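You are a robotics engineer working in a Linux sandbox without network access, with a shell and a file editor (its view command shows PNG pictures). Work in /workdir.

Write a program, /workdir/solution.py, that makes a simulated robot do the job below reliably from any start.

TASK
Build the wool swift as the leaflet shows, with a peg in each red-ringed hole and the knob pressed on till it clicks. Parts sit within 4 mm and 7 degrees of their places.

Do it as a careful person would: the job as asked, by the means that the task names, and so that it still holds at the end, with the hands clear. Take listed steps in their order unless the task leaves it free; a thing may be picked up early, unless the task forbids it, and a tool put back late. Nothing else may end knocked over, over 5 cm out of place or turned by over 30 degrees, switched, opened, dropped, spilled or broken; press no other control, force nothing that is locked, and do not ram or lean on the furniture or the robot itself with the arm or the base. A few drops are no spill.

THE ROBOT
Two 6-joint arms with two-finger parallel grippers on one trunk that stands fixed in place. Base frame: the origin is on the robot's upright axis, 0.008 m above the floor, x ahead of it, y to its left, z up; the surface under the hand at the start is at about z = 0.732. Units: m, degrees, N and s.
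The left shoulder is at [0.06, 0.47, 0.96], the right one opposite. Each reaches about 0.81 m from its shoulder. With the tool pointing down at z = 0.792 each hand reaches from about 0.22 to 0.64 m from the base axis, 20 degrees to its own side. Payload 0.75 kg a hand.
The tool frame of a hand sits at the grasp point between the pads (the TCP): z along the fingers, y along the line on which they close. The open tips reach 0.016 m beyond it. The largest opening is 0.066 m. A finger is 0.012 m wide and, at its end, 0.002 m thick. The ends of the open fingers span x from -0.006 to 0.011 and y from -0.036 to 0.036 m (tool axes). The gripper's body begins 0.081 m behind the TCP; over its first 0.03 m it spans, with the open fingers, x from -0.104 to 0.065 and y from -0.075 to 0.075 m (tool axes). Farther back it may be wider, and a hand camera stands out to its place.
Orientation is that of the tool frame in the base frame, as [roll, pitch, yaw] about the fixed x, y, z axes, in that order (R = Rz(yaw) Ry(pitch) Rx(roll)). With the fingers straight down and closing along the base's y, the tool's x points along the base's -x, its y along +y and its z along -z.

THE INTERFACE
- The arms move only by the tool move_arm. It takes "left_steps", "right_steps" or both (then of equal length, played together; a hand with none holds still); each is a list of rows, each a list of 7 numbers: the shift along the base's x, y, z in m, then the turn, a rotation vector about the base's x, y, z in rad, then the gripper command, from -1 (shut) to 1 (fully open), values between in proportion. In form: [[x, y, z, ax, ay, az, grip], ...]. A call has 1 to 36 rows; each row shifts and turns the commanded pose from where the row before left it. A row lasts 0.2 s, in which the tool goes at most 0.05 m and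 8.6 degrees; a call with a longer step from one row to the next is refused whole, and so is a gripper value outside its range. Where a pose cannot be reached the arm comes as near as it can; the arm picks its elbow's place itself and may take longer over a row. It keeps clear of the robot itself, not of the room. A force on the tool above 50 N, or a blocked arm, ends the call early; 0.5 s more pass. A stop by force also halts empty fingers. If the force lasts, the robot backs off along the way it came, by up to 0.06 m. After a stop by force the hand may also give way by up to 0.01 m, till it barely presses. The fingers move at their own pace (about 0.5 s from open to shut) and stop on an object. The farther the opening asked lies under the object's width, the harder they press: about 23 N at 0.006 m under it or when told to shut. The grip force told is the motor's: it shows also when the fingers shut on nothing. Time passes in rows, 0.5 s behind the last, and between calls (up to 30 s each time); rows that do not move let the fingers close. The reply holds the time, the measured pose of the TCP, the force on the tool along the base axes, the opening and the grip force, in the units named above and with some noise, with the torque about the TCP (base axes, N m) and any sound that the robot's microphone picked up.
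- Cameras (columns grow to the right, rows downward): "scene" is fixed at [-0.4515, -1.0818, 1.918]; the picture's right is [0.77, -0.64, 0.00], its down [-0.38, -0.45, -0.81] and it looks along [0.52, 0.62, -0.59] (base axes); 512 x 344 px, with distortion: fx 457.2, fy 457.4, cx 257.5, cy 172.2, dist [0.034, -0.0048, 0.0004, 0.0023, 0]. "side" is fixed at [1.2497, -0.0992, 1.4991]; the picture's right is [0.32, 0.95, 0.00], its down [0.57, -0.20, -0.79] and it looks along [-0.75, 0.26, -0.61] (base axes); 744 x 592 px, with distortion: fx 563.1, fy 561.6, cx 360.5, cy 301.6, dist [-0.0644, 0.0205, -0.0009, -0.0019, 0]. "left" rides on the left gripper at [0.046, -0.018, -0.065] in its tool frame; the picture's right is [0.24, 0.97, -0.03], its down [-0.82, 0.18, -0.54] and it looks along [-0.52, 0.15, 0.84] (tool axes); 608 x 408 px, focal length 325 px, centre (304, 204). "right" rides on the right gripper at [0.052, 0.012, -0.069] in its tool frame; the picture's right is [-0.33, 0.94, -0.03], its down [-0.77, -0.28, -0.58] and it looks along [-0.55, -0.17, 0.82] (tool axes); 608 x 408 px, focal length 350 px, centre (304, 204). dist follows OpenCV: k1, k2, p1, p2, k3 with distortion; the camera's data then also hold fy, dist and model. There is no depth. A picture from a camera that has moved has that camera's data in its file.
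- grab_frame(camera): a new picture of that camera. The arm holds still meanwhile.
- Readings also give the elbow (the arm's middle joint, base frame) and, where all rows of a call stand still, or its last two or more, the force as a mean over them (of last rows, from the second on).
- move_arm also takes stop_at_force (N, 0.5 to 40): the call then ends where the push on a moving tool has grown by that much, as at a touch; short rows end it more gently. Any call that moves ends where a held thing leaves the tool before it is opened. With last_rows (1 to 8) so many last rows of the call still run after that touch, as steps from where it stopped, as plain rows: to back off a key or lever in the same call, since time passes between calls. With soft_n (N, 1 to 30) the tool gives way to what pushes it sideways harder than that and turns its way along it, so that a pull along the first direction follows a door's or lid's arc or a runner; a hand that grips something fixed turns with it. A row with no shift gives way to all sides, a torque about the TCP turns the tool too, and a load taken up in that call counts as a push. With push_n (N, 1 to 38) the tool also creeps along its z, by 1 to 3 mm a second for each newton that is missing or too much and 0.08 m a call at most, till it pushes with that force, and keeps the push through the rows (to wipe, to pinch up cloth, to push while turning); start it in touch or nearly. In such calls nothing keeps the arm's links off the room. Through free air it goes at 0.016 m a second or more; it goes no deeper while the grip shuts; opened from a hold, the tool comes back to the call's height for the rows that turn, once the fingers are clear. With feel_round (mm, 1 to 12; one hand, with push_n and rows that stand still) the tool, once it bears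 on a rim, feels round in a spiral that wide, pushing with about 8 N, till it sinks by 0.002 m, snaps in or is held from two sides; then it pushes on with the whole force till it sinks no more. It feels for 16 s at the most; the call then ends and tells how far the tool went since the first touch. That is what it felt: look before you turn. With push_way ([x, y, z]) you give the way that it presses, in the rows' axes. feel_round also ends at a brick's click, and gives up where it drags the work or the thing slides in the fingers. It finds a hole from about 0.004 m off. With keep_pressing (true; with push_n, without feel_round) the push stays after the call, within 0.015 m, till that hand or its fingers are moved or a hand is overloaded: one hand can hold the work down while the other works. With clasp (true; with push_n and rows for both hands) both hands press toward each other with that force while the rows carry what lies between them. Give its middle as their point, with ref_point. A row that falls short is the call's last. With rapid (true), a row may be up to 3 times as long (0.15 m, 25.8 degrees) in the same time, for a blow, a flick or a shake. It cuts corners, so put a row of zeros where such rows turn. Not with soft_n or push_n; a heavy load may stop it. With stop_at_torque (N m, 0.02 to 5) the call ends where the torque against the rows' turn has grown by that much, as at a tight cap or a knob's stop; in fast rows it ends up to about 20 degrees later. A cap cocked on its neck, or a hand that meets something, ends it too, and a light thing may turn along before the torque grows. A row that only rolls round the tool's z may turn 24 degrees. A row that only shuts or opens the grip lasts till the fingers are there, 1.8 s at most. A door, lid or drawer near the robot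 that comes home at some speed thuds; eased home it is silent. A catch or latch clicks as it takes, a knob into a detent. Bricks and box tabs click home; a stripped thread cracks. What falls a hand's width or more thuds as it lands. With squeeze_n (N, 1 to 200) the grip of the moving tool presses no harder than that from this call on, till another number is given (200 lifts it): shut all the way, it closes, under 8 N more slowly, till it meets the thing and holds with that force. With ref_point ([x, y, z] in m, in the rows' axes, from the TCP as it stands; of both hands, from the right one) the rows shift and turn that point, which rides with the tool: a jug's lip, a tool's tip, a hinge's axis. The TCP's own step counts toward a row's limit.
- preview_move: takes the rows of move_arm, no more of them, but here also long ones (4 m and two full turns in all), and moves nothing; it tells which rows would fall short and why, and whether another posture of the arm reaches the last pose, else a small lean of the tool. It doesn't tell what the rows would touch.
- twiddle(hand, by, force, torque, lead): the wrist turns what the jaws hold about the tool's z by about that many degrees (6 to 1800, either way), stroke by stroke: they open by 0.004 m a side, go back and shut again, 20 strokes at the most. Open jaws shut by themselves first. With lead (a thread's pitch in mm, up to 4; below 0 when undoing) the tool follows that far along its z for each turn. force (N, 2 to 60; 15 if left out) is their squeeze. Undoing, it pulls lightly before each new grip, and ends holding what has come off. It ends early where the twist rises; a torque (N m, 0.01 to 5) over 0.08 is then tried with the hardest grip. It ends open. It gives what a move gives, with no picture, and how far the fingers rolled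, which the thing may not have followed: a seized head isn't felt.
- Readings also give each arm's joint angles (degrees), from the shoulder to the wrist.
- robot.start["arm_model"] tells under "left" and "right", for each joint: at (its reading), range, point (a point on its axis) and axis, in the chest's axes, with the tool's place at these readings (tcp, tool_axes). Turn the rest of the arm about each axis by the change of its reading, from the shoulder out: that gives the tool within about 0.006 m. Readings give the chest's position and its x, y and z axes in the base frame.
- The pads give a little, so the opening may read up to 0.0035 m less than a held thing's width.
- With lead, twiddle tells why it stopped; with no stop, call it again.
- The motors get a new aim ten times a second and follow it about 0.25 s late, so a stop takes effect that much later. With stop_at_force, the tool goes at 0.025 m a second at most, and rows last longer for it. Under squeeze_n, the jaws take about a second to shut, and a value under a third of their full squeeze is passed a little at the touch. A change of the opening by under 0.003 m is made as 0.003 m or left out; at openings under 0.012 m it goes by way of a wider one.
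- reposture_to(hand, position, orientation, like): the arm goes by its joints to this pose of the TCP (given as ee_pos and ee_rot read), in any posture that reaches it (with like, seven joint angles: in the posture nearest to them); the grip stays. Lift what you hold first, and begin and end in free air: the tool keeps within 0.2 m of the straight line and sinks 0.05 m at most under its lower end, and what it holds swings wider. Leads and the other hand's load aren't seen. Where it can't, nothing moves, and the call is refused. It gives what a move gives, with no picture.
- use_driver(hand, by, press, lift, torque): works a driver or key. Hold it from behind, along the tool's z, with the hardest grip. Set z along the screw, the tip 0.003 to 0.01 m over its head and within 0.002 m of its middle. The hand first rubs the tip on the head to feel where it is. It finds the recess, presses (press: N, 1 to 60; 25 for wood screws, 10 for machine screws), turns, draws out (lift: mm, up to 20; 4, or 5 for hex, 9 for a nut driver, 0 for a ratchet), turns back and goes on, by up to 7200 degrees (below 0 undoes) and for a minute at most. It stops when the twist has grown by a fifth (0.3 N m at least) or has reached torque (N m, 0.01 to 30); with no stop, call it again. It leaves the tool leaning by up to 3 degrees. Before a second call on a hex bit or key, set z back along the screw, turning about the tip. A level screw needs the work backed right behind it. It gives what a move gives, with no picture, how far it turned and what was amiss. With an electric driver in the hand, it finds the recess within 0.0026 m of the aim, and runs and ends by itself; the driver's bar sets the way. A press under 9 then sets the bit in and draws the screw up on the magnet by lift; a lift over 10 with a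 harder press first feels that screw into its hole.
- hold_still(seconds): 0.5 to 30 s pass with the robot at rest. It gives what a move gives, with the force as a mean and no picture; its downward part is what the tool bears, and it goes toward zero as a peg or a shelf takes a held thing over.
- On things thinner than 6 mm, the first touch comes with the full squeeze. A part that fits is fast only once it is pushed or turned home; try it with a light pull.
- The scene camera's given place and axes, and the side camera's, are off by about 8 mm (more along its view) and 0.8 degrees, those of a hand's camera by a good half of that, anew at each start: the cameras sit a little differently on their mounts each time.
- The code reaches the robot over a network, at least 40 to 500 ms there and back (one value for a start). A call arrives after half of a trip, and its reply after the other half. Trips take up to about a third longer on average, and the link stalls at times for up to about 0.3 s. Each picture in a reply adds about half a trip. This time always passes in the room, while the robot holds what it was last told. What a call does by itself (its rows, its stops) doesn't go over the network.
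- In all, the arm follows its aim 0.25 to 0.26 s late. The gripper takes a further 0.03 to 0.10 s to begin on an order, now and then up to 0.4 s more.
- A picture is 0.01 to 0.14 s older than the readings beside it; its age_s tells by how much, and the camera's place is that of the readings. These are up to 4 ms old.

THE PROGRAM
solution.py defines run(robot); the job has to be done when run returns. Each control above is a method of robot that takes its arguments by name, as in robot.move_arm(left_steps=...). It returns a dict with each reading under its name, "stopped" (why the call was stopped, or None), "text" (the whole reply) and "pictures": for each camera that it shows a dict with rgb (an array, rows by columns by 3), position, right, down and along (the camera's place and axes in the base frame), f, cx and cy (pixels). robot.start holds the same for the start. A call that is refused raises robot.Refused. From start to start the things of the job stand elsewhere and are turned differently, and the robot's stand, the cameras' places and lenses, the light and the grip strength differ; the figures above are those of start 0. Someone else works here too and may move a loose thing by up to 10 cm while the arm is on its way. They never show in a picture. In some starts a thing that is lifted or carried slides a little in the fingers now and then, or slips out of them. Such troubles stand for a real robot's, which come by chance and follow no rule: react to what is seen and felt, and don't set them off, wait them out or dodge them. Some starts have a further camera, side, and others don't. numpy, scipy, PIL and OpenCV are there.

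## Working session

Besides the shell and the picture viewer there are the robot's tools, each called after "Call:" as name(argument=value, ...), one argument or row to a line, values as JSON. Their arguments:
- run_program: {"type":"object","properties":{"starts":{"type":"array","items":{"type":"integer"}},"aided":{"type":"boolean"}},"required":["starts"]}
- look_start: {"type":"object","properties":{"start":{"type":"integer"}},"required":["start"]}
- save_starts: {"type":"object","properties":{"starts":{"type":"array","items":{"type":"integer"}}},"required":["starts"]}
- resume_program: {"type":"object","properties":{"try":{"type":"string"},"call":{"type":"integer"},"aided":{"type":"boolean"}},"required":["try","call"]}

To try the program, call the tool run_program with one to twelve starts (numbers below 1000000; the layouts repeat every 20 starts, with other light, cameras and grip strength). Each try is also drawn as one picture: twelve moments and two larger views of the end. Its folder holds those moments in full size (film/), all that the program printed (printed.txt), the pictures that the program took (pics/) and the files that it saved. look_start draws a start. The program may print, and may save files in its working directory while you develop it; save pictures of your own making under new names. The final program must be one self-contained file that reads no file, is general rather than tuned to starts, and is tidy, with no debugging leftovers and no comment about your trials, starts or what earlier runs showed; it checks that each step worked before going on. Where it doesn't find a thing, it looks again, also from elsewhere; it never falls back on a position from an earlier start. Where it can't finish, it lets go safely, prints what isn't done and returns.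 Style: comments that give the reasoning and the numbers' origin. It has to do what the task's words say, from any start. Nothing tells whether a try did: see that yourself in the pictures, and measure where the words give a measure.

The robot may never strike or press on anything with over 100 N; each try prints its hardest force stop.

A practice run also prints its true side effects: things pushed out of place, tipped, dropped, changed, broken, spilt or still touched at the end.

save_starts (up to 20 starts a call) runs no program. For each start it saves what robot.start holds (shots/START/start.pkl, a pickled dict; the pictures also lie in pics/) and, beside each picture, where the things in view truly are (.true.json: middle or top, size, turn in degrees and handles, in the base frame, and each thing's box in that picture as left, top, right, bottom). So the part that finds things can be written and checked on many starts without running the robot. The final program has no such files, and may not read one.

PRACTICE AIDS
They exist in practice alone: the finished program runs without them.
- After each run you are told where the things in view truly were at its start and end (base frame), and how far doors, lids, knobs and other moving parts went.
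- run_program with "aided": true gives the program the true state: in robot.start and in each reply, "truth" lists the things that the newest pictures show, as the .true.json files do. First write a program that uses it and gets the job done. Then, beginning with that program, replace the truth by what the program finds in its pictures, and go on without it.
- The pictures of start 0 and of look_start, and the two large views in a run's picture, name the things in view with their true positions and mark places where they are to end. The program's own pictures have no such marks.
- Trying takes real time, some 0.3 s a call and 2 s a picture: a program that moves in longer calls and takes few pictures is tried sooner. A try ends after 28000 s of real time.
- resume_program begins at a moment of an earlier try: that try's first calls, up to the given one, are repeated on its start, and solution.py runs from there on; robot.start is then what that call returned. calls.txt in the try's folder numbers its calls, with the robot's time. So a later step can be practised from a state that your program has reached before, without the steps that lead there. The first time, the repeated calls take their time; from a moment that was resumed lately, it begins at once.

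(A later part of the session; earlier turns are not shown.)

```bash
cd /workdir && cat src/70_build.py
```

```text
# ---------------------------------------------------------------- building

ARMS_TO_FEET = 40 * DEG   # the light arm's turn against the light foot in the leaflet's view from above
HOLE_FLOOR = 4            # mm of wood under the foot's blind hole
KNOB_GAP = 3.5            # mm between arms and knob: 4.8 as it rests on the spindle, 2 once it has clicked
SINKING = 0.7 * MM        # twice what the cameras err by in a ring's height, half of what throws pegs out
PEG_SQUEEZE = 4           # N while a peg goes in: it weighs 0.1 N, and pads that are pressed flat would flick it
PATIENCE = 10             # tries for each part


class Builder(Handler):
    """Puts the swift together."""

    def __init__(self, robot):
        super().__init__(robot)
        self.site = None         # the foot's place
        self.rings = []          # the pegs' places
        self.disturbed = False   # whether the swift may have been touched since it was last looked at

    def make_kit(self):
        """The parts in the leaflet's order."""
        scale = self.scale
        self.foot, self.cross_foot = Bar("foot", FOOT, True, scale), Bar("cross foot", FOOT, False, scale)
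        self.light_arm = Bar("light arm", ARM, True, scale, PEG_HOLES)
        self.dark_arm = Bar("dark arm", ARM, False, scale, PEG_HOLES)
        self.spindle, self.bush, self.knob = Spindle("spindle", scale), Bush("bush", scale), Knob("knob", scale)
        self.pegs = [Peg(f"peg {number}", scale) for number in (1, 2, 3, 4)]
        self.stack = [self.foot, self.cross_foot, self.spindle, self.bush, self.light_arm, self.dark_arm, self.knob]
        self.parts = self.stack + self.pegs
        self.foot.riders = self.cross_foot.riders = self.parts
        self.light_arm.riders = self.dark_arm.riders = [self.light_arm, self.dark_arm, *self.pegs]
        self.spindle.holders = [self.board @ pose(BLOCK_HOLE * scale * MM)]
        for peg in self.pegs:
            peg.holders = [self.board @ pose(hole * scale * MM) for hole in RACK_HOLES]

    def take_stock(self):
        views = self.survey()
        self.make_kit()
        search = Search(views, apply(self.board, WORK_AREA))
        # The plainest things first, so that their edges are not taken for a smaller thing's.
        for alike in ([self.dark_arm, self.light_arm], [self.cross_foot, self.foot], self.pegs, [self.knob],
                      [self.bush], [self.spindle]):
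            self.find(alike, search, [self.level, self.table])
        for part in self.parts:
            if part.pose is None:
                views += self.locate(part)
        for light, dark in ((self.foot, self.cross_foot), (self.light_arm, self.dark_arm)):
            dark.pose, light.pose = sorted((light.pose, dark.pose),
                                           key=lambda frame: self.colour_of(dark.shape, frame, views, ())[1])
        # The hand leans outward, so the nearest pegs are taken first.
        shoulder = min((arm.shoulder for arm in self.arms), key=lambda point: norm(point - self.pegs[0].middle))
        frames = sorted((peg.pose for peg in self.pegs), key=lambda frame: norm(frame[:3, 3] - shoulder))
        for peg, frame in zip(self.pegs, frames):
            peg.pose = frame
        self.peg_shoulder = shoulder
        self.rings = [ring for bar in (self.light_arm, self.dark_arm) for ring in self.find_rings(bar, views)]

    def find_rings(self, bar, views):
        """The red-ringed holes of an arm, one in each half, as (arm, place along it)."""
        def redness(x):
            points = apply(bar.pose, ([x, 0, ARM[2]] + 0.41 * RING * spokes(16)) * self.scale * MM)
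            seen = [(view, points[view.shows(points)]) for view in views]
            tones = [sample(view.tones, view.project(spots)[None])[0] for view, spots in seen if len(spots)]
            return np.median(np.concatenate(tones) @ [0, 1, -1]) if tones else -np.inf

        place = abs(max(PEG_HOLES, key=redness))
        trace("rings", bar.name, place, [round(redness(x)) if np.isfinite(redness(x)) else None for x in PEG_HOLES])
        bar.shape = bar.make_shape((-place, place))
        return [(bar, side * place * self.scale * MM) for side in (-1, 1)]

    # ---- where things go

    def choose_site(self):
        """A pose for the foot at which the swift stands clear of the other parts and both hands reach all of it.

        Best is midway between the shoulders, just clear of the robot's stand, with each foot pointing at a shoulder.
        """
        def crowding(site):
            crossed = [site, site @ pose(axes=rot_z(np.pi / 2))]
            feet = np.concatenate([apply(frame, self.foot.shape.skin[::3]) for frame in crossed])
            if np.any(abs(apply(inverse(self.board), feet)[:, :2]) > BOARD[:2] * self.scale * MM / 2):
                return np.inf
            raised = pose((self.foot.height + self.bush.height) * UP, rot_z(ARMS_TO_FEET))
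            arms = np.concatenate([apply(frame @ raised, self.light_arm.shape.skin[::3]) for frame in crossed])
            late = self.fixtures + [part.body for part in (self.knob, *self.pegs)]
            rooms = np.array([clearance(feet, self.bodies(self.foot), 0.06), clearance(arms, late, 0.06)])
            return np.sum((0.06 / rooms - 1) ** 2) if rooms.min() > 0.01 else np.inf

        options = []
        for x, y, turn in itertools.product(np.arange(0.36, 0.56, 0.015), np.arange(-0.12, 0.13, 0.02),
                                            range(-40, 41, 10)):
            site = pose([x, y, self.level], rot_z((50 + turn) * DEG))
            # The hand that sets the pegs has to reach past the middle, if with a light load and more lean.
            rings = apply(site @ pose(axes=rot_z(ARMS_TO_FEET)), self.rings[0][1] * spokes(4))
            reach = max(norm((rings - self.peg_shoulder)[:, :2]).max() - 0.02,
                        *(norm((site[:3, 3] - arm.shoulder)[:2]) for arm in self.arms))
            options.append((((reach - 0.55) / 0.05) ** 2 + (turn / 25) ** 2, site))
        _, site = cheapest(options, crowding)
        if site is None:
            raise Setback("there is no room for the swift")
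        trace("site", site[:3, 3], bearing(site[:3, 0]) / DEG, _)
        return site

    def seat_of(self, part):
        """The part's seat on the swift as that was last seen."""
        def upright(place, height, turn=0.0):
            return pose([*place[:2], self.level + height], rot_z(turn))

        def across(bar):
            return bearing(bar.pose[:3, 0]) + np.pi / 2

        if part is self.foot:
            return Seat(self.site)
        feet = self.foot.height
        if part is self.cross_foot:
            return Seat(upright(self.foot.middle, 0, across(self.foot)), feet, [self.foot])
        hole = apply(self.cross_foot.pose, feet * UP)
        floor = HOLE_FLOOR * self.scale * MM
        if part is self.spindle:
            return Seat(upright(hole, floor), feet - floor, [self.foot, self.cross_foot])
        tip, length = apply(self.spindle.pose, self.spindle.height * UP), floor + self.spindle.height
        post = [self.cross_foot, self.spindle]
        if part is self.bush:
            return Seat(upright(hole, feet), length - feet, post, tip)
        under = feet + self.bush.height
        if part is self.light_arm:
            turn = across(self.cross_foot) + ARMS_TO_FEET
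            return Seat(upright(self.spindle.middle, under, turn), length - under, post, tip)
        if part is self.dark_arm:
            return Seat(upright(self.light_arm.middle, under, across(self.light_arm)), length - under, [self.light_arm])
        if part is self.knob:
            over = under + self.dark_arm.height + KNOB_GAP * self.scale * MM
            return Seat(upright(self.dark_arm.middle, over), length - over, [self.dark_arm])
        bar, place = self.rings[self.pegs.index(part)]
        tenon = PEG[2][1] * self.scale * MM
        return Seat(pose(apply(bar.pose, [place, 0, bar.height]) - tenon * UP), tenon, [bar])

    def is_seated(self, part):
        """Whether the part, as last seen, is within a little less than the 4 mm and 7 degrees that are asked."""
        offset = inverse(self.seat_of(part).pose) @ part.pose
        turn = abs(wrap(bearing(offset[:3, 0]), np.pi))
        trace("seated?", part.name, offset[:3, 3] / MM, "tilt", tilt_of(offset) / DEG, "turn", turn / DEG)
        # The spindle keeps bush and knob straight; they are too squat for their tilt to be seen that finely.
        if tilt_of(offset) > (25 if part in (self.bush, self.knob) else 6.5) * DEG or abs(offset[2, 3]) > 3.5 * MM:
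            return False
        if part is self.foot:   # it need only be handy
            return norm(offset[:2, 3]) < 10 * MM and turn < 6 * DEG
        return norm(offset[:2, 3]) < 3.5 * MM and (turn < 6 * DEG or not isinstance(part, Bar))

    # ---- mounting

    def ease_in(self, arm):
        """Eases the held peg into its hole; tells whether it sits so deep, and so free of load, that it may be let go.

        The arms tip under less than 0.4 N, which cannot be felt, and any jolt makes their pegs rattle out: a fall of
        a few millimetres, or an arm that rocks back. So the peg is lowered by small steps, while both cameras watch
        whether its ring sinks.
        """
        peg, tip = arm.held, arm.hold[:3, 3]
        seat = self.seat_of(peg)
        level, wanted = seat.pose[2, 3], seat.depth + 4 * MM   # of the untouched seat, and of the tip above that
        way = arm.fine_way(self.tool_for(arm, seat.pose), tip)
        arm.settle(way(wanted), tip, MM)
        for _ in range(40):
            if self.check_load(arm, seat, [View(arm), View(arm.other)]) > MM:
                break
            seat, seen = self.seat_of(peg), arm.tool
            to_go = (seen @ arm.hold)[2, 3] - seat.pose[2, 3]
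            if to_go > seat.depth:
                level = seat.pose[2, 3]
            sunk = level - seat.pose[2, 3]
            trace("ease", "to go", to_go / MM, "sunk", sunk / MM, "off", ((seen @ arm.hold) - seat.pose)[:2, 3] / MM, "wanted", wanted / MM, "tilt", tilt_of(seen @ arm.hold) / DEG, "askew", tilt_of(way(to_go) @ inverse(seen)) / DEG)
            if to_go < 1.5 * MM and sunk < SINKING:
                return True
            if to_go > seat.depth - 3.5 * MM:   # not yet in: the chamfers of hole and peg are 2 mm deep together
                tip = arm.hold[:3, 3]
                way = arm.fine_way(self.tool_for(arm, seat.at(sunk)), tip)
                if sunk > 2 * SINKING or to_go > seat.depth and tilt_of(way(to_go) @ inverse(seen)) > 1.2 * DEG:
                    break
            for _ in range(6):
                wanted += 0.6 * MM if sunk > SINKING else -0.6 * MM
                arm.nudge(way(wanted), tip, fine=True)
                if sunk > SINKING or abs(arm.miss(seen, tip)[2]) > 0.6 * MM:
                    break
        return False

    def insert(self, arm):
        """Puts the held part into its seat, and looks whether it is there."""
        part = arm.held
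        opening = self.carry(arm, self.seat_of(part))
        if part in self.pegs:
            arm.set_opening(0, PEG_SQUEEZE)
        self.disturbed = True
        for _ in range(3):
            self.inspect_load(arm, self.seat_of(part))
            seat = self.seat_of(part)
            if self.ease_in(arm) if part in self.pegs else self.lower(arm, seat):
                break
            arm.glide(self.tool_for(arm, seat.at(seat.depth + HOVER)), 6 * MM)
        else:
            raise Setback(f"the {part.name} does not go in")
        self.let_go(arm, opening)
        part.pose = self.seat_of(part).pose
        views = [View(arm), View(arm.other)]
        for base in seat.bases:
            self.track(base, views)
        if not (self.refit(part, views) and self.is_seated(part)):
            raise Setback(f"the {part.name} is not seen in its seat")
        self.disturbed = False

    def press_knob(self):
        """Presses on the knob's dome, harder and harder, till it clicks. Fingers that grip it would slide."""
        knob, opening, tips = self.knob, 13 * MM, 8.5 * MM   # tips this far apart centre themselves on the dome
        frame, options = pose(knob.middle - knob.shape.middle), []
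        for arm, lean in itertools.product(self.arms, (0, 10, 20, 30, 40)):
            grip = grip_at(knob.height * UP, lean * DEG, tips)
            cost, hand = self.hand_for(arm, knob, frame, grip, LIFT, [opening])
            options.append((cost + (lean / 20) ** 2, (arm, hand)))
        _, choice = cheapest(options)
        if choice is None:
            raise Setback("no hand gets at the knob")
        arm, (tool, _) = choice
        trace("press", arm.name, arm.joints_for(tool) / DEG, tilt_of(tool) / DEG)
        self.park(arm.other)
        arm.opening = opening
        self.travel(arm, shifted(tool, LIFT * UP))
        self.disturbed = True
        arm.sink(lambda height: shifted(tool, height * UP), PAD + tips * UP, 2 * MM, -8 * MM, (0, *range(3, 40, 3)))
        arm.glide(shifted(tool, LIFT * UP))
        if not self.clicked:
            raise Setback("the knob has not clicked")

    @property
    def clicked(self):
        return any(arm.clicks for arm in self.arms)

    def fetch(self, part):
        """Picks a part up so that it can go into its seat, by way of a stopover if need be, unless it is there."""
        for _ in range(3):
            views = self.locate(part)
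            if part is self.foot:
                self.site = self.choose_site()
            if self.is_seated(part):
                return
            seat = self.seat_of(part)
            plan = self.plan_grip(part, seat)
            if plan:
                self.pick_up(part, views, *plan)
                return
            place = self.stopover(part, seat)
            self.pick_up(part, views, *self.plan_grip(part, place))
            self.lay_down(self.carrier, place)
        raise Setback(f"the {part.name} cannot be taken the right way up")

    def mount(self, part):
        """One try at having a part in its seat. After two tries with one grip, it is put back and gripped anew."""
        if self.carrier and (self.carrier.held is not part or part.tries % 2):
            self.put_back(self.carrier)
        if part in self.pegs and sum(peg.tries for peg in self.pegs) == 1:
            # The light arm first, since it rocks the dark one along; and the far ring before the near one is in the way.
            self.rings.sort(key=lambda ring: (ring[0] is self.dark_arm,
                                              -norm(apply(ring[0].pose, [ring[1], 0, 0]) - self.peg_shoulder)))
        if not self.carrier:
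            self.fetch(part)
        if self.carrier:
            self.insert(self.carrier)
        if part is self.knob and not self.clicked:
            self.press_knob()
        part.mounted = True

    def check_swift(self):
        """Looks where the swift stands now; what is not seen in its seat has to be mounted anew."""
        mounted = [part for part in self.parts if part.mounted]
        views = []
        for _ in range(3 if mounted else 0):
            views.append(self.look(skin_of([part.body for part in mounted]), views, distance=0.28))
        # The feet may have been pushed over the felt, and the arms turn freely.
        for bar in [bar for bar in (self.cross_foot, self.foot) if bar.mounted][:1]:
            self.track(bar, views, spreads(5, 1, 1, 4), [shifted(bar.pose, way) for way in (0, *0.012 * spokes(6))])
        for bar in [bar for bar in (self.dark_arm, self.light_arm) if bar.mounted][:1]:
            turns = [bar.pose @ pose(axes=rot_z(turn * DEG)) for turn in range(-40, 41, 5)]
            self.track(bar, views, spreads(2, 1, 2, 3), turns)
        # The top part holds those under it in place, and the knob, once it has clicked, holds them all.
        for part in [part for part in reversed(mounted) if part in self.pegs or not self.clicked]:
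            guesses = [part.pose, self.seat_of(part).pose]
            part.mounted = self.refit(part, views, guesses=guesses) and self.is_seated(part)
            if part.mounted and part in self.stack:
                break
        self.disturbed = False

    # ---- the whole job

    def next_part(self):
        """The first part that is not mounted, or of the pegs the one tried least; None if that is hopeless."""
        if self.clicked:
            self.knob.mounted = True
        waiting = [part for part in self.stack if not part.mounted]
        waiting += sorted((peg for peg in self.pegs if not peg.mounted), key=lambda peg: peg.tries // 2)
        return waiting[0] if waiting and waiting[0].tries < PATIENCE else None

    def build(self):
        self.take_stock()
        for _ in range(PATIENCE * len(self.parts)):
            try:
                if self.disturbed or not self.next_part():
                    self.check_swift()
                part = self.next_part()
                if part is None:
                    return
                part.tries += 1
                self.mount(part)
            except Setback as setback:
                trace("SETBACK", setback)
                print(f"Trying again: {setback}.")
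                with contextlib.suppress(Setback):
                    self.recover()

    def leave(self):
        """Takes the hands away, empty, and tells what is not done."""
        for _ in range(3):
            with contextlib.suppress(Setback):
                if self.carrier:
                    self.put_back(self.carrier)
            with contextlib.suppress(Setback):
                self.recover()
        missing = [part.name for part in self.parts if not part.mounted] if self.parts else ["all parts"]
        trace("END", missing)
        print(f"Not mounted: {', '.join(missing)}." if missing else "The swift is built.")


def run(robot):
    builder = Builder(robot)
    try:
        builder.build()
    except Setback as setback:
        trace("SETBACK", setback)
        print(f"Cannot go on: {setback}.")
    builder.leave()
```

```bash
cd /workdir && cat src/20_arm.py
```

```text
# ---------------------------------------------------------------- the arms

# Link lengths as robot.start["arm_model"] gives them; its third joint is a dummy.
JOINTS = [0, 1, 3, 4, 5, 6]
UPPER_ARM = np.array([0.05955, 0.0, 0.3])
FOREARM = 0.3
WRIST_TO_TCP = 0.1997
# The part of the joints' ranges that keeps off a straight elbow and a straight wrist, and the part that is easy.
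USABLE = np.array([[-120, -70, 28, -130, 10, -172], [120, 70, 168, 130, 122, 172]]) * DEG
EASY = np.array([[-80, -30, 70, -40, 35, -90], [80, 52, 140, 40, 100, 90]]) * DEG
FINGERS_DOWN = np.diag([-1.0, 1.0, -1.0])
STIFFNESS = np.array([100, 230, 340, 75, 100, 10])   # of the joints in N m a radian, measured by pressing
FULL_OPENING, FULL_SQUEEZE = 0.066, 200
MAX_ROWS = 36


def eased(rows, gentleness):
    """The shares of a way that are done after each of at least so many rows, starting and ending slowly."""
    share = np.linspace(0, 1, int(np.ceil(rows - 0.01)) + 1)[1:]
    return share - gentleness * np.sin(2 * np.pi * share) / (2 * np.pi)


class Arm:
    """One arm: its kinematics, its calibration, and moves that make up for sag and friction."""

    def __init__(self, robot, name):
        self.robot, self.name = robot, name
        self.side = 1 if name == "left" else -1
        self.shoulder = np.array([0.06, 0.47 * self.side, 0.96])
        self.other = None                # the other arm
        self.trim = np.zeros(6)          # what the command needs beyond the model of sag and friction
        self.heading = np.zeros(6)       # which way each joint was last driven
        self.opening, self.squeeze = FULL_OPENING, FULL_SQUEEZE
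        self.held = None                 # the part in the fingers,
        self.hold = None                 # and its pose in the tool frame
        self.clicks = 0                  # how many were heard while this arm moved
        self.cast = np.ones(3)           # by how much its camera overdoes red, green and blue
        self.read(robot.start)
        self.mount = inverse(self.read_pose) @ told_camera_pose(robot.start["pictures"][name])
        self.set_errors(np.zeros(17))
        self.aim = self.joints.copy()
        self.command = self.forward(self.joints + self.lead(self.joints))

    def set_errors(self, errors):
        """Takes on a calibration: six joint zeros, the camera's twist on its mount, the base's shift and tilt."""
        self.errors, self.zero_error = errors, errors[:6]
        self.camera = moved(self.mount, errors[6:12])
        self.base = moved(pose(self.shoulder), np.r_[errors[12:], 0]) @ pose(-self.shoulder)

    def read(self, reply):
        self.reply = reply
        axes = Rotation.from_euler("xyz", reply[self.name + "_ee_rot"], degrees=True).as_matrix()
        self.read_pose = pose(reply[self.name + "_ee_pos"], axes)
        # The pose is read ten times finer than the joint angles.
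        joints = self.solve(self.read_pose)
        self.joints = np.array(reply[self.name + "_joint angles"])[JOINTS] * DEG if joints is None else joints
        self.gap = reply[self.name + "_finger_gap"]

    def links(self, joints):
        """Elbow, wrist and tool pose for these joint angles. The left arm's rolling joints are mirrored."""
        swing, shoulder, elbow, roll, pitch, spin = joints
        upper = rot_z(-self.side * swing) @ rot_y(shoulder)
        fore = upper @ rot_y(elbow)
        axes = fore @ rot_z(-self.side * roll) @ rot_y(pitch) @ rot_z(-self.side * spin)
        elbow_at = self.shoulder + upper @ UPPER_ARM
        wrist_at = elbow_at + fore[:, 2] * FOREARM
        return elbow_at, wrist_at, pose(wrist_at + axes[:, 2] * WRIST_TO_TCP, axes)

    def forward(self, joints):
        return self.links(joints)[2]

    def solve(self, tool):
        """Joint angles for a tool pose (elbow up, wrist bent down), or None if it is out of reach."""
        wrist = tool[:3, 3] - tool[:3, 2] * WRIST_TO_TCP - self.shoulder
        distance, upper = norm(wrist), norm(UPPER_ARM)
        if not 0.1 < distance < upper + FOREARM:
            return None
        crank = np.arctan2(UPPER_ARM[0], UPPER_ARM[2])
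        bend = np.arccos((distance ** 2 - upper ** 2 - FOREARM ** 2) / (2 * upper * FOREARM))
        shoulder = (np.arctan2(norm(wrist[:2]), wrist[2]) - crank
                    - np.arctan2(FOREARM * np.sin(bend), upper + FOREARM * np.cos(bend)))
        swing = bearing(wrist)
        rest = (rot_z(swing) @ rot_y(shoulder + bend + crank)).T @ tool[:3, :3]
        roll, spin = np.arctan2(rest[1, 2], rest[0, 2]), np.arctan2(rest[2, 1], -rest[2, 0])
        return np.array([-self.side * swing, shoulder, bend + crank, -self.side * roll, tilt_of(rest),
                         -self.side * spin])

    def tool_at(self, joints):
        """The true pose of the tool when the joints read these angles."""
        return self.base @ self.forward(joints + self.zero_error)

    @property
    def tool(self):
        return self.tool_at(self.joints)

    def joints_for(self, tool):
        """What the joints read with the tool at a true pose, or None if that is beyond their usable ranges."""
        joints = self.solve(inverse(self.base) @ tool)
        if joints is None:
            return None
        joints -= self.zero_error
        return joints if np.all((joints > USABLE[0]) & (joints < USABLE[1])) else None

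    def reach(self, tool):
        joints = self.joints_for(tool)
        if joints is None:
            raise Unreachable(f"the {self.name} arm cannot reach there")
        return joints

    def strain(self, tool):
        """How awkward a tool pose is: 0 if easy, infinite if it leaves a joint no room for corrections."""
        joints = self.joints_for(tool)
        if joints is None:
            return np.inf
        excess = np.maximum(((joints - EASY) / (USABLE - EASY)).max(0), 0)
        return excess @ excess if excess.max() < 0.85 else np.inf

    def bodies(self, joints, opening):
        """Both fingers, the hand and the forearm."""
        elbow, wrist, tool = self.links(joints + self.zero_error)
        tool = self.base @ tool
        finger = pose([0, opening / 2, 0])
        forearm = rot_z(bearing(wrist - self.shoulder)) @ rot_y(joints[1] + joints[2])
        return [(FINGER, tool @ finger), (FINGER, tool @ np.diag([1, -1, 1, 1]) @ finger), (HAND, tool),
                (FOREARM_SHAPE, pose(elbow, forearm))]

    def laden(self, joints):
        """The arm's bodies with what it holds."""
        load = [(self.held.shape, self.tool_at(joints) @ self.hold)] if self.held else []
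        return self.bodies(joints, max(self.gap, self.opening)) + load

    def lead(self, joints):
        """How far the command has to lie beyond the joint angles that the arm is to come to rest at.

        Measured on this robot: gravity pulls shoulder, elbow and wrist below their command. Friction leaves the
        heavy joints a dead band on either side, which at the shoulder grows with the reach (2.3 degrees at 0.55 m).
        """
        reach = norm(self.forward(joints)[:2, 3] - self.shoulder[:2])
        band = np.clip(3.0 * (reach - 0.22), 0.2, 1.1)
        sag = np.array([0, 0.2 - band, -0.42, 0, -0.35, 0])
        return (sag + self.heading * np.array([0.08, band, 0.15, 0, 0, 0.1])) * DEG

    def row_to(self, joints, wind_up=0.0):
        """The rows that take the command to where the joints read these angles, and by the wind-up beyond."""
        step = joints - self.aim
        self.heading = np.clip(self.heading + step / (0.12 * DEG), -1, 1)
        self.aim = joints
        target = self.forward(joints + self.lead(joints) + self.trim + wind_up)
        twist = np.r_[target[:3, 3] - self.command[:3, 3], rotvec(target[:3, :3] @ self.command[:3, :3].T)]
        self.command = target
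        count = int(max(norm(twist[:3]) / 0.048, norm(twist[3:]) / (8.3 * DEG))) + 1
        return [twist / count] * count

    def play(self, rows):
        grip = 2 * self.opening / FULL_OPENING - 1
        for first in range(0, len(rows), MAX_ROWS):
            steps = [[*map(float, row), float(grip)] for row in rows[first:first + MAX_ROWS]]
            self.read(self.robot.move_arm(**{self.name + "_steps": steps}, squeeze_n=self.squeeze))
            self.clicks += any(sound in str(self.reply.get("heard")) for sound in ("click", "snap"))
            if self.reply["stopped"] or "out of reach" in self.reply["text"]:
                self.restart()
                raise Setback(f"the {self.name} arm did not get there: {self.reply['stopped'] or 'out of reach'}")

    def restart(self):
        """After a stop the robot goes on from where the arm stands."""
        self.aim, self.command = self.joints.copy(), self.read_pose.copy()
        self.trim, self.heading = np.zeros(6), np.zeros(6)

    def follow(self, *ways):
        """Goes along ways of joint angles, one set to a row. The arm lags by a row, so it waits at the corners."""
        rows = []
        for way in filter(len, ways):
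            rows += [row for joints in way for row in self.row_to(joints)] + [np.zeros(6)]
        self.play(rows)

    def move(self, *ways):
        """Follows longer ways through free air, and learns how the robot's command drifts from the one kept here."""
        self.trim = np.zeros(6)
        self.follow(*ways)
        aimed = self.forward(self.aim)
        self.command = moved(self.command, 0.3 * twist_between(aimed, self.read_pose))
        trace("   move miss", (self.read_pose - aimed)[:3, 3] / MM)

    def line(self, start, end, step=0.02):
        """The straight way between two true tool poses, slow near its ends, or None if it leaves the reach."""
        twist = twist_between(start, end)
        shares = eased(max(norm(twist[:3]) / step, norm(twist[3:]) / (6 * DEG)), 0.7)
        way = [self.joints_for(moved(start, twist * share)) for share in shares]
        return None if any(joints is None for joints in way) else way

    def swing(self, start, end, step=0.035):
        """The way between two sets of joint angles when all joints turn evenly."""
        tools = [self.forward(joints) for joints in np.linspace(start, end, 7)]
        twists = np.array([twist_between(a, b) for a, b in zip(tools, tools[1:])])
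        shares = eased(6 * max(norm(twists[:, :3]).max() / step, norm(twists[:, 3:]).max() / (6.5 * DEG)), 0.25)
        return [start + (end - start) * share for share in shares]

    def glide(self, goal, step=0.012):
        way = self.line(self.tool_at(self.aim), goal, step)
        if way is None:
            raise Unreachable(f"the {self.name} arm cannot reach there")
        self.follow(way)

    def miss(self, goal, point):
        """From where a point of the tool frame is to where it would be with the tool at the goal."""
        return apply(goal, point) - apply(self.tool, point)

    def response(self, joints, point, fine):
        """How the joints shift a point of the tool frame and turn the tool, and what they do best for a wanted twist.

        After any move the light joints come to rest some 0.2 degrees off by chance, so not all six coordinates
        can be met. What counts is the point's place in plan; its height and the tool's turn count less.
        A fine move does without the shoulder, which is the jerkiest.
        """
        here = self.tool_at(joints)
        slope = np.array([np.r_[apply(tool, point) - apply(here, point), rotvec(tool[:3, :3] @ here[:3, :3].T)]
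                          for tool in map(self.tool_at, joints + 1e-4 * np.eye(6))]).T / 1e-4
        slope[:, 1] *= not fine
        weighted = slope.T / np.array([0.3 * MM, 0.3 * MM, 0.6 * MM, 0.8 * DEG, 0.8 * DEG, 0.8 * DEG]) ** 2
        return slope, np.linalg.solve(weighted @ slope + np.eye(6) / DEG ** 2, weighted)

    def fine_way(self, goal, point):
        """The tool's pose by a point's height, as fine moves lower it to a goal; it pitches by some degrees."""
        joints = self.reach(goal)
        slope, cure = self.response(joints, point, fine=True)
        pitching, pivot = slope[3:] @ cure[:, 2], apply(goal, point)
        return lambda height: pose(pivot + height * UP, rot(height * pitching)) @ shifted(goal, -pivot)

    def nudge(self, goal, point, push=0, fine=False):
        """One correcting move that brings a point of the tool frame to where the goal pose has it.

        For a push (N) straight down, each joint is wound up by its share of it: merely aiming lower would drag
        the work outward, since the joints are unequally stiff.
        """
        slope, cure = self.response(self.joints, point, fine)
        self.heading[1] *= not fine   # slackens the shoulder's command, so that it does not creep
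        # What the last move left undone is partly chance and partly a lasting error: learn a third of it, but not
        # the height that the work holds the tool at, nor that which a sticking joint will soon make up for.
        undone = np.clip(self.aim - self.joints, -DEG, DEG)
        self.trim += (undone - cure[:, 2] * (slope[2] @ undone) if push or fine else undone) / 3
        self.trim = np.clip(self.trim, -1.5 * DEG, 1.5 * DEG)   # or a blocked hand would press ever harder
        self.aim = self.joints.copy()
        twist = np.r_[self.miss(goal, point), rotvec(goal[:3, :3] @ self.tool[:3, :3].T)]
        self.play(self.row_to(self.joints + cure @ twist, -push * slope[2] / STIFFNESS))

    def settle(self, goal, point, within, height_within=1.5 * MM, tries=10):
        """Nudges the tool till the point is at its place."""
        for _ in range(tries):
            miss = self.miss(goal, point)
            if norm(miss[:2]) < within and abs(miss[2]) < height_within:
                break
            self.nudge(goal, point)

    def sink(self, way, point, top, bottom, pushes):
        """Lowers the tool in short steps along a way, which gives its pose by a height; returns the last height.

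        It is lined up over the top, where it may first touch. It ends at the bottom, at a click, or when each of
        the pushes (N) in turn has failed to get it on.
        """
        def height():
            return -self.miss(way(0), point)[2]

        self.glide(way(top + 6 * MM))
        self.settle(way(top + 3.5 * MM), point, 0.7 * MM)
        trim, clicks, stalls = self.trim.copy(), self.clicks, 0
        for _ in range(50):
            before = height()
            if before < bottom or stalls == len(pushes) or self.clicks > clicks:
                break
            push = pushes[stalls]
            self.nudge(way(before if push else max(before - 3 * MM, bottom - 1.5 * MM)), point, push)
            trace("   sink", push, height() / MM, self.miss(way(height()), point)[:2] / MM, self.reply[self.name + "_contact_force"])
            stalls = stalls + 1 if before - height() < (1.5 if push else 0.6) * MM else 0
            if not stalls and height() > bottom + 3 * MM:
                self.settle(way(height()), point, 1.3 * MM, tries=2)
        self.trim = trim
        return height()

    def set_opening(self, opening, squeeze=FULL_SQUEEZE):
        """Moves the fingers alone; they may take 0.5 s to begin and as long again to get there.

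        The arm was seen to sag meanwhile if its rows are all zero, so they sway by less than its friction.
        """
        self.opening, self.squeeze = float(np.clip(opening, 0, FULL_OPENING)), squeeze
        self.play([np.r_[sway * MM * UP, 0, 0, 0] for sway in (0.2, 0.2, -0.2, -0.2)])

    def grips(self, part):
        """Whether the shut fingers stand as far apart as the part is wide; the pads give by up to 3.5 mm."""
        return -4.5 * MM < self.gap - part.width < 3 * MM
```

```bash
cd /workdir && cat src/65_hands.py; cat exp12.py
```

```text
# ---------------------------------------------------------------- picking up and putting down

LIFT = 35 * MM                           # clears the deepest hole that a part may stand in
HOVER = 16 * MM                          # how far over its first touch a held part is looked at
PLAYS = np.array([26, 18, 12, 7]) * MM   # how much wider than a part the fingers open; the more, the safer


class Seat:
    """Where a part is to go: its pose there, how far above that it first touches, and what it goes onto."""

    def __init__(self, frame, depth=0.0, bases=(), mouth=None):
        self.pose, self.depth, self.bases = frame, depth, bases
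        self.slant = np.zeros(3) if mouth is None else (mouth - frame[:3, 3]) * [1, 1, 0] / depth

    def at(self, height):
        """The part's pose at this height on its way in."""
        return shifted(self.pose, height * UP + self.slant * np.clip(height, 0, self.depth))


class Handler(Bench):
    """Takes parts from where they lie to where they are wanted."""

    @property
    def carrier(self):
        """The arm that holds a part, if any does."""
        return next((arm for arm in self.arms if arm.held), None)

    def track(self, base, views, spread=spreads(3, 1, 1, 3), guesses=()):
        """Corrects the pose of a part of the swift, and of all that moves with it; tells whether it is seen."""
        before = base.pose
        seen = self.refit(base, views, spread, guesses)
        for rider in base.riders:
            if rider.mounted and rider is not base:
                rider.pose = base.pose @ inverse(before) @ rider.pose
        return seen

    # ---- planning

    def hand_for(self, arm, part, frame, grip, rise=LIFT, openings=None):
        """The cost of the best way round to have a grip on a part at this pose, and its (tool pose, opening).

        The hand has to be able to back off along its fingers, and to rise so far with the part.
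        """
        obstacles = self.bodies(part)

        def awkwardness(option):
            tool = option[0]
            return (arm.strain(part.withdrawn(tool, grip)) + arm.strain(shifted(tool, rise * UP))) / 4

        def crowding(option):
            tool, opening = option
            bodies = arm.bodies(arm.reach(tool), opening)
            fingers, rest = skin_of(bodies[:2]), skin_of(bodies[2:])
            # A finger that brushes a loose neighbour only pushes it aside; anything more is out of the question.
            if clearance(fingers, self.fixtures + self.ground, MM) < 0.5 * MM:
                return np.inf
            backed_off = skin_of(arm.bodies(arm.reach(part.withdrawn(tool, grip)), opening)[2:])
            beside_fingers = clearance(fingers, obstacles, 0.02)
            beside_rest = clearance(np.r_[rest, backed_off], obstacles + self.ground, 0.03)
            if beside_fingers < -4 * MM or beside_rest < 3 * MM:
                return np.inf
            return 3 * np.exp(-beside_fingers / (4 * MM)) + 4 * np.exp(-beside_rest / (8 * MM))

        tools = part.equivalents(frame) @ grip
        from_above = (abs(tools[:, 2, 1]) < part.slant) & (tools[:, 2, 2] < -0.45)
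        strains = [(arm.strain(tool), tool) for tool in tools[from_above]]
        return cheapest([(strain + 0.2 * rank ** 2, (tool, opening)) for strain, tool in strains
                         for rank, opening in enumerate(openings or part.girth + PLAYS)], awkwardness, crowding)

    def plan_grip(self, part, seat):
        """The best way to take a part to a seat, as (arm, grip, tool pose, opening); or None."""
        least, best = np.inf, None
        for (cost, grip), arm in itertools.product(sorted(part.grips(), key=lambda pair: pair[0]), self.arms):
            if cost >= least:
                break
            taking, hand = self.hand_for(arm, part, part.pose, grip)
            if cost + taking < least:
                # Whatever went wrong with an earlier grip may do so again, so unlike ones are preferred.
                cost += sum(2 * np.exp(-norm(twist_between(hand[0], take) / np.repeat([0.02, 20 * DEG], 3)))
                            for take in part.takes)
                cost += taking + self.hand_for(arm, part, seat.pose, grip, seat.depth + HOVER)[0]
                if cost < least:
                    least, best = cost, (arm, grip, *hand)
        trace("plan", part.name, "cost", least)
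        return best

    def holds_at(self, part, frame):
        """All the arms and grips that get at a part at this pose, with their costs."""
        options = [(cost + self.hand_for(arm, part, frame, grip)[0], (arm, grip))
                   for cost, grip in part.grips() for arm in self.arms]
        return [option for option in options if option[0] < np.inf]

    def free_places(self, part):
        """Poses for a part on free felt, within easy reach of one hand or midway between both."""
        others = self.bodies(part)
        spots = [apply(self.board, [x, y, 0]) for x in np.linspace(-0.12, 0.12, 7) for y in np.linspace(-0.36, 0.36, 19)]
        rooms = np.array([clearance(spot[None] + 0.01 * UP, others, 0.15) for spot in spots])
        for handy in itertools.product((0.33, 0.45), (-0.33, -0.18, 0, 0.18, 0.33)):
            spot = spots[np.argmin(norm(np.array(spots)[:, :2] - handy) - 1.5 * rooms)]
            for turn, axes in itertools.product(range(0, 360, 30), part.attitudes()):
                frame = pose(spot, rot_z(turn * DEG)) @ resting(part.shape, axes, 0)
                if clearance(apply(frame, part.shape.skin), others, ROOM) >= ROOM:
                    yield frame

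    def stopover(self, part, seat):
        """A free place on the felt where a part can be gripped anew, if no single grip takes it to its seat.

        The hand can turn a part by a quarter at a time, so one that is upside down is first laid on its side.
        """
        def leg(holds, frame):
            return cheapest(holds, lambda hold: self.hand_for(hold[0], part, frame, hold[1])[0])[0]

        legs = [functools.partial(leg, self.holds_at(part, frame)) for frame in (part.pose, seat.pose)]
        _, frame = cheapest([(0, frame) for frame in self.free_places(part)], *legs)
        if frame is None:
            raise Setback(f"no grip takes the {part.name} to its seat")
        trace("stopover", part.name, frame[:3, 3], frame[:3, 2], _)
        return Seat(frame)

    # ---- picking up

    def pick_up(self, part, views, arm, grip, take, opening):
        """Grips a part that these views have shown, as planned, and lifts it."""
        def approach():
            self.park(arm.other)
            arm.opening = opening
            self.travel(arm, part.withdrawn(take, grip))

        def still_there():
            views.append(View(arm))
            return self.refit(part, views[-1:], spreads(1, 0.5, 0.5, 1)) and self.refit(part, views)

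        def drift():
            return apply(part.pose, point) - apply(take, PAD)

        def give_up(reason):
            arm.glide(part.withdrawn(take, grip))
            raise Setback(reason)

        trace("grip", part.name, arm.name, "at", apply(grip, PAD) / MM, "lean", np.arctan2(grip[0, 2], -grip[2, 2]) / DEG, "play", (opening - part.girth) / MM, "take", arm.joints_for(take) / DEG)
        part.takes.append(take)
        point = apply(inverse(part.pose) @ take, PAD)
        approach()
        # Someone may have moved it meanwhile. From straight above a pale peg may not show on the pale rack, though.
        if not still_there():
            if not self.recognise(part, views) or norm(drift()) > 3 * MM:
                raise Setback(f"the {part.name} has moved")
            approach()
        take = shifted(take, drift())
        arm.settle(part.withdrawn(take, grip), PAD, 1.5 * MM, 3 * MM, 4)
        arm.glide(take @ pose(-3 * MM * UP))
        arm.settle(take, PAD, 1.5 * MM, 2 * MM, 4)
        if not still_there():
            give_up(f"the {part.name} is not seen between the fingers")
        take = shifted(take, drift())
        arm.settle(take, PAD, 1.2 * MM, 1.5 * MM, 6)
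        trace("take miss", arm.miss(take, PAD) / MM)
        if norm(arm.miss(take, PAD)) > 4 * MM:
            give_up(f"the fingers do not get round the {part.name}")
        arm.set_opening(0)
        trace("gap", arm.gap / MM, part.width / MM)
        if not arm.grips(part):
            arm.set_opening(opening)
            give_up(f"the fingers missed the {part.name}")
        arm.held, arm.hold = part, inverse(grip)
        arm.glide(shifted(take, LIFT * UP), 6 * MM)   # slowly, out of the hole that it may stand in

    # ---- putting down

    def check_load(self, arm, seat, views):
        """Corrects how the part sits in the fingers and where its bases stand; returns how uncertain that stays."""
        part, pads = arm.held, arm.tool @ pose(PAD)
        # The pads fix the part sideways; it may slide between them and swivel about the line that they close on.
        spread = [4 * MM, 0.7 * MM, 5 * MM, DEG, 5 * DEG, DEG, 0]
        for x, swivel, z in itertools.product((0, -2, 2), repeat=3):
            guess = moved(pads, np.array([x, 0, z, 0, swivel, 0, 0]) * spread) @ pose(-PAD) @ arm.hold
            fit = Fit(part.shape, guess, pads, spread, views, self.bodies())
            trace("hold", part.name, (x, swivel, z), "support", fit.support, "state", fit.state * [4, .7, 5, 1, 5, 1, 0], "doubt", fit.doubt(np.zeros(3)) / MM, show=(views, part.shape, fit.pose))
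            if fit.support > (PLAIN if x or swivel or z else SEEN) * part.contrast:
                arm.hold = inverse(arm.tool) @ fit.pose
                if not all([self.track(base, views) for base in seat.bases]):
                    break
                doubts = [base.doubt((inverse(base.pose) @ seat.pose)[:3, 3]) for base in seat.bases[:1]]
                trace("   doubts", fit.doubt(np.zeros(3)) / MM, np.array(doubts or [0]) / MM)
                return max([fit.doubt(np.zeros(3)), *doubts])
        return np.inf

    def inspect_load(self, arm, seat):
        """Checks the part over its seat, with the other hand as an onlooker."""
        part, down = arm.held, self.tool_for(arm, seat.pose)
        near = part.shape.skin[norm(part.shape.skin[:, :2]) < 0.06]
        points = np.concatenate([apply(frame, near) for frame in (arm.tool @ arm.hold, seat.pose)])
        swept = [(shape, tool @ inverse(arm.tool) @ frame) for shape, frame in arm.bodies(arm.joints, FULL_OPENING)
                 for tool in (down, part.withdrawn(down, inverse(arm.hold)))]
        views = [View(arm)]
        for enough in (0.5 * MM, 0.6 * MM, 0.8 * MM):
            views.append(self.look(points, views, [arm.other], 0.2, swept))
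            if self.check_load(arm, seat, views) < enough:
                return
        raise Setback(f"the {part.name} or its seat cannot be made out")

    @staticmethod
    def tool_for(arm, frame):
        """The tool pose nearest to the present one that has the held part at a pose, or at one that is as good."""
        turn = bearing((inverse(frame) @ arm.tool @ arm.hold)[:3, 1]) - np.pi / 2
        if isinstance(arm.held, Bar):
            turn -= wrap(turn, np.pi)
        return frame @ pose(axes=rot_z(turn)) @ inverse(arm.hold)

    def carry(self, arm, seat):
        """Takes the held part to just above a seat; returns how far the fingers may open there."""
        _, hand = self.hand_for(arm, arm.held, seat.pose, inverse(arm.hold), seat.depth + HOVER)
        if hand is None:
            raise Setback(f"the {arm.held.name} cannot be put there as it is held")
        tool, opening = hand
        trace("put", arm.joints_for(tool) / DEG)
        self.park(arm.other)
        self.travel(arm, shifted(tool, (seat.depth + HOVER) * UP))
        if not arm.grips(arm.held):
            raise Setback(f"the {arm.held.name} has slipped")
        return opening

    def lower(self, arm, seat):
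        """Lowers the held part into its seat, with a light push at most; tells whether it is well in."""
        turned = inverse(seat.pose) @ self.tool_for(arm, seat.pose)
        height = arm.sink(lambda over: seat.at(over) @ turned, arm.hold[:3, 3], seat.depth, 1.2 * MM, (0, 0, 2, 4, 6))
        arm.follow([arm.joints])   # takes the push off, or the hand would drop as it opens
        return height < max(3 * MM, seat.depth / 5)

    def let_go(self, arm, opening):
        part, here = arm.held, arm.tool
        part.pose, arm.held = here @ arm.hold, None
        arm.set_opening(opening)
        arm.glide(part.withdrawn(here, inverse(arm.hold)))

    def lay_down(self, arm, place):
        """Puts the held part down where a millimetre does not matter."""
        opening = self.carry(arm, place)
        with contextlib.suppress(Setback):
            self.inspect_load(arm, place)
        self.lower(arm, place)
        self.let_go(arm, opening)

    def put_back(self, arm):
        """Returns the held part to where it was taken from, which may be a hole."""
        self.lay_down(arm, Seat(arm.held.pose, LIFT - HOVER))

    def recover(self):
        """After a setback: sees whether a hand still holds its part, and takes the hands out of the way."""
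        arm = self.carrier
        if arm:
            arm.set_opening(0)
            if not arm.grips(arm.held):
                print(f"The {arm.held.name} slipped out of the fingers.")
                trace("DROPPED", arm.held.name)
                under = arm.tool @ arm.hold
                arm.held.pose, arm.held = shifted(under, (self.level - under[2, 3]) * UP), None
        for arm in self.arms:
            with contextlib.suppress(Unreachable):
                if arm.tool[2, 3] < self.level + 0.12:
                    arm.glide(shifted(arm.tool, 0.05 * UP))
        for arm in self.arms:
            with contextlib.suppress(Unreachable):
                self.park(arm)


def run(robot):
    B=restore(robot); arm=B.carrier; peg=arm.held
    for a in B.arms: a.squeeze=200
    def tell(): trace('X',arm.gap/MM,arm.reply[arm.name+'_finger_force'],[(t['name'][-3:],*[round(c*1000) for c in t['centre']],t['tilt']) for t in arm.reply['truth'] if t['name'][-3:] in('peg','arm') and t['centre'][1]>0])
    arm.set_opening(0,PEG_SQUEEZE); tell()
    for trial in range(4):
        seat=B.seat_of(peg); arm.glide(B.tool_for(arm, seat.at(seat.depth + HOVER)), 6 * MM)
        B.check_load(arm,seat,[View(arm),View(arm.other)])
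        ok=B.ease_in(arm); trace('X',ok); tell()
    if ok: B.let_go(arm,.04); tell()
```

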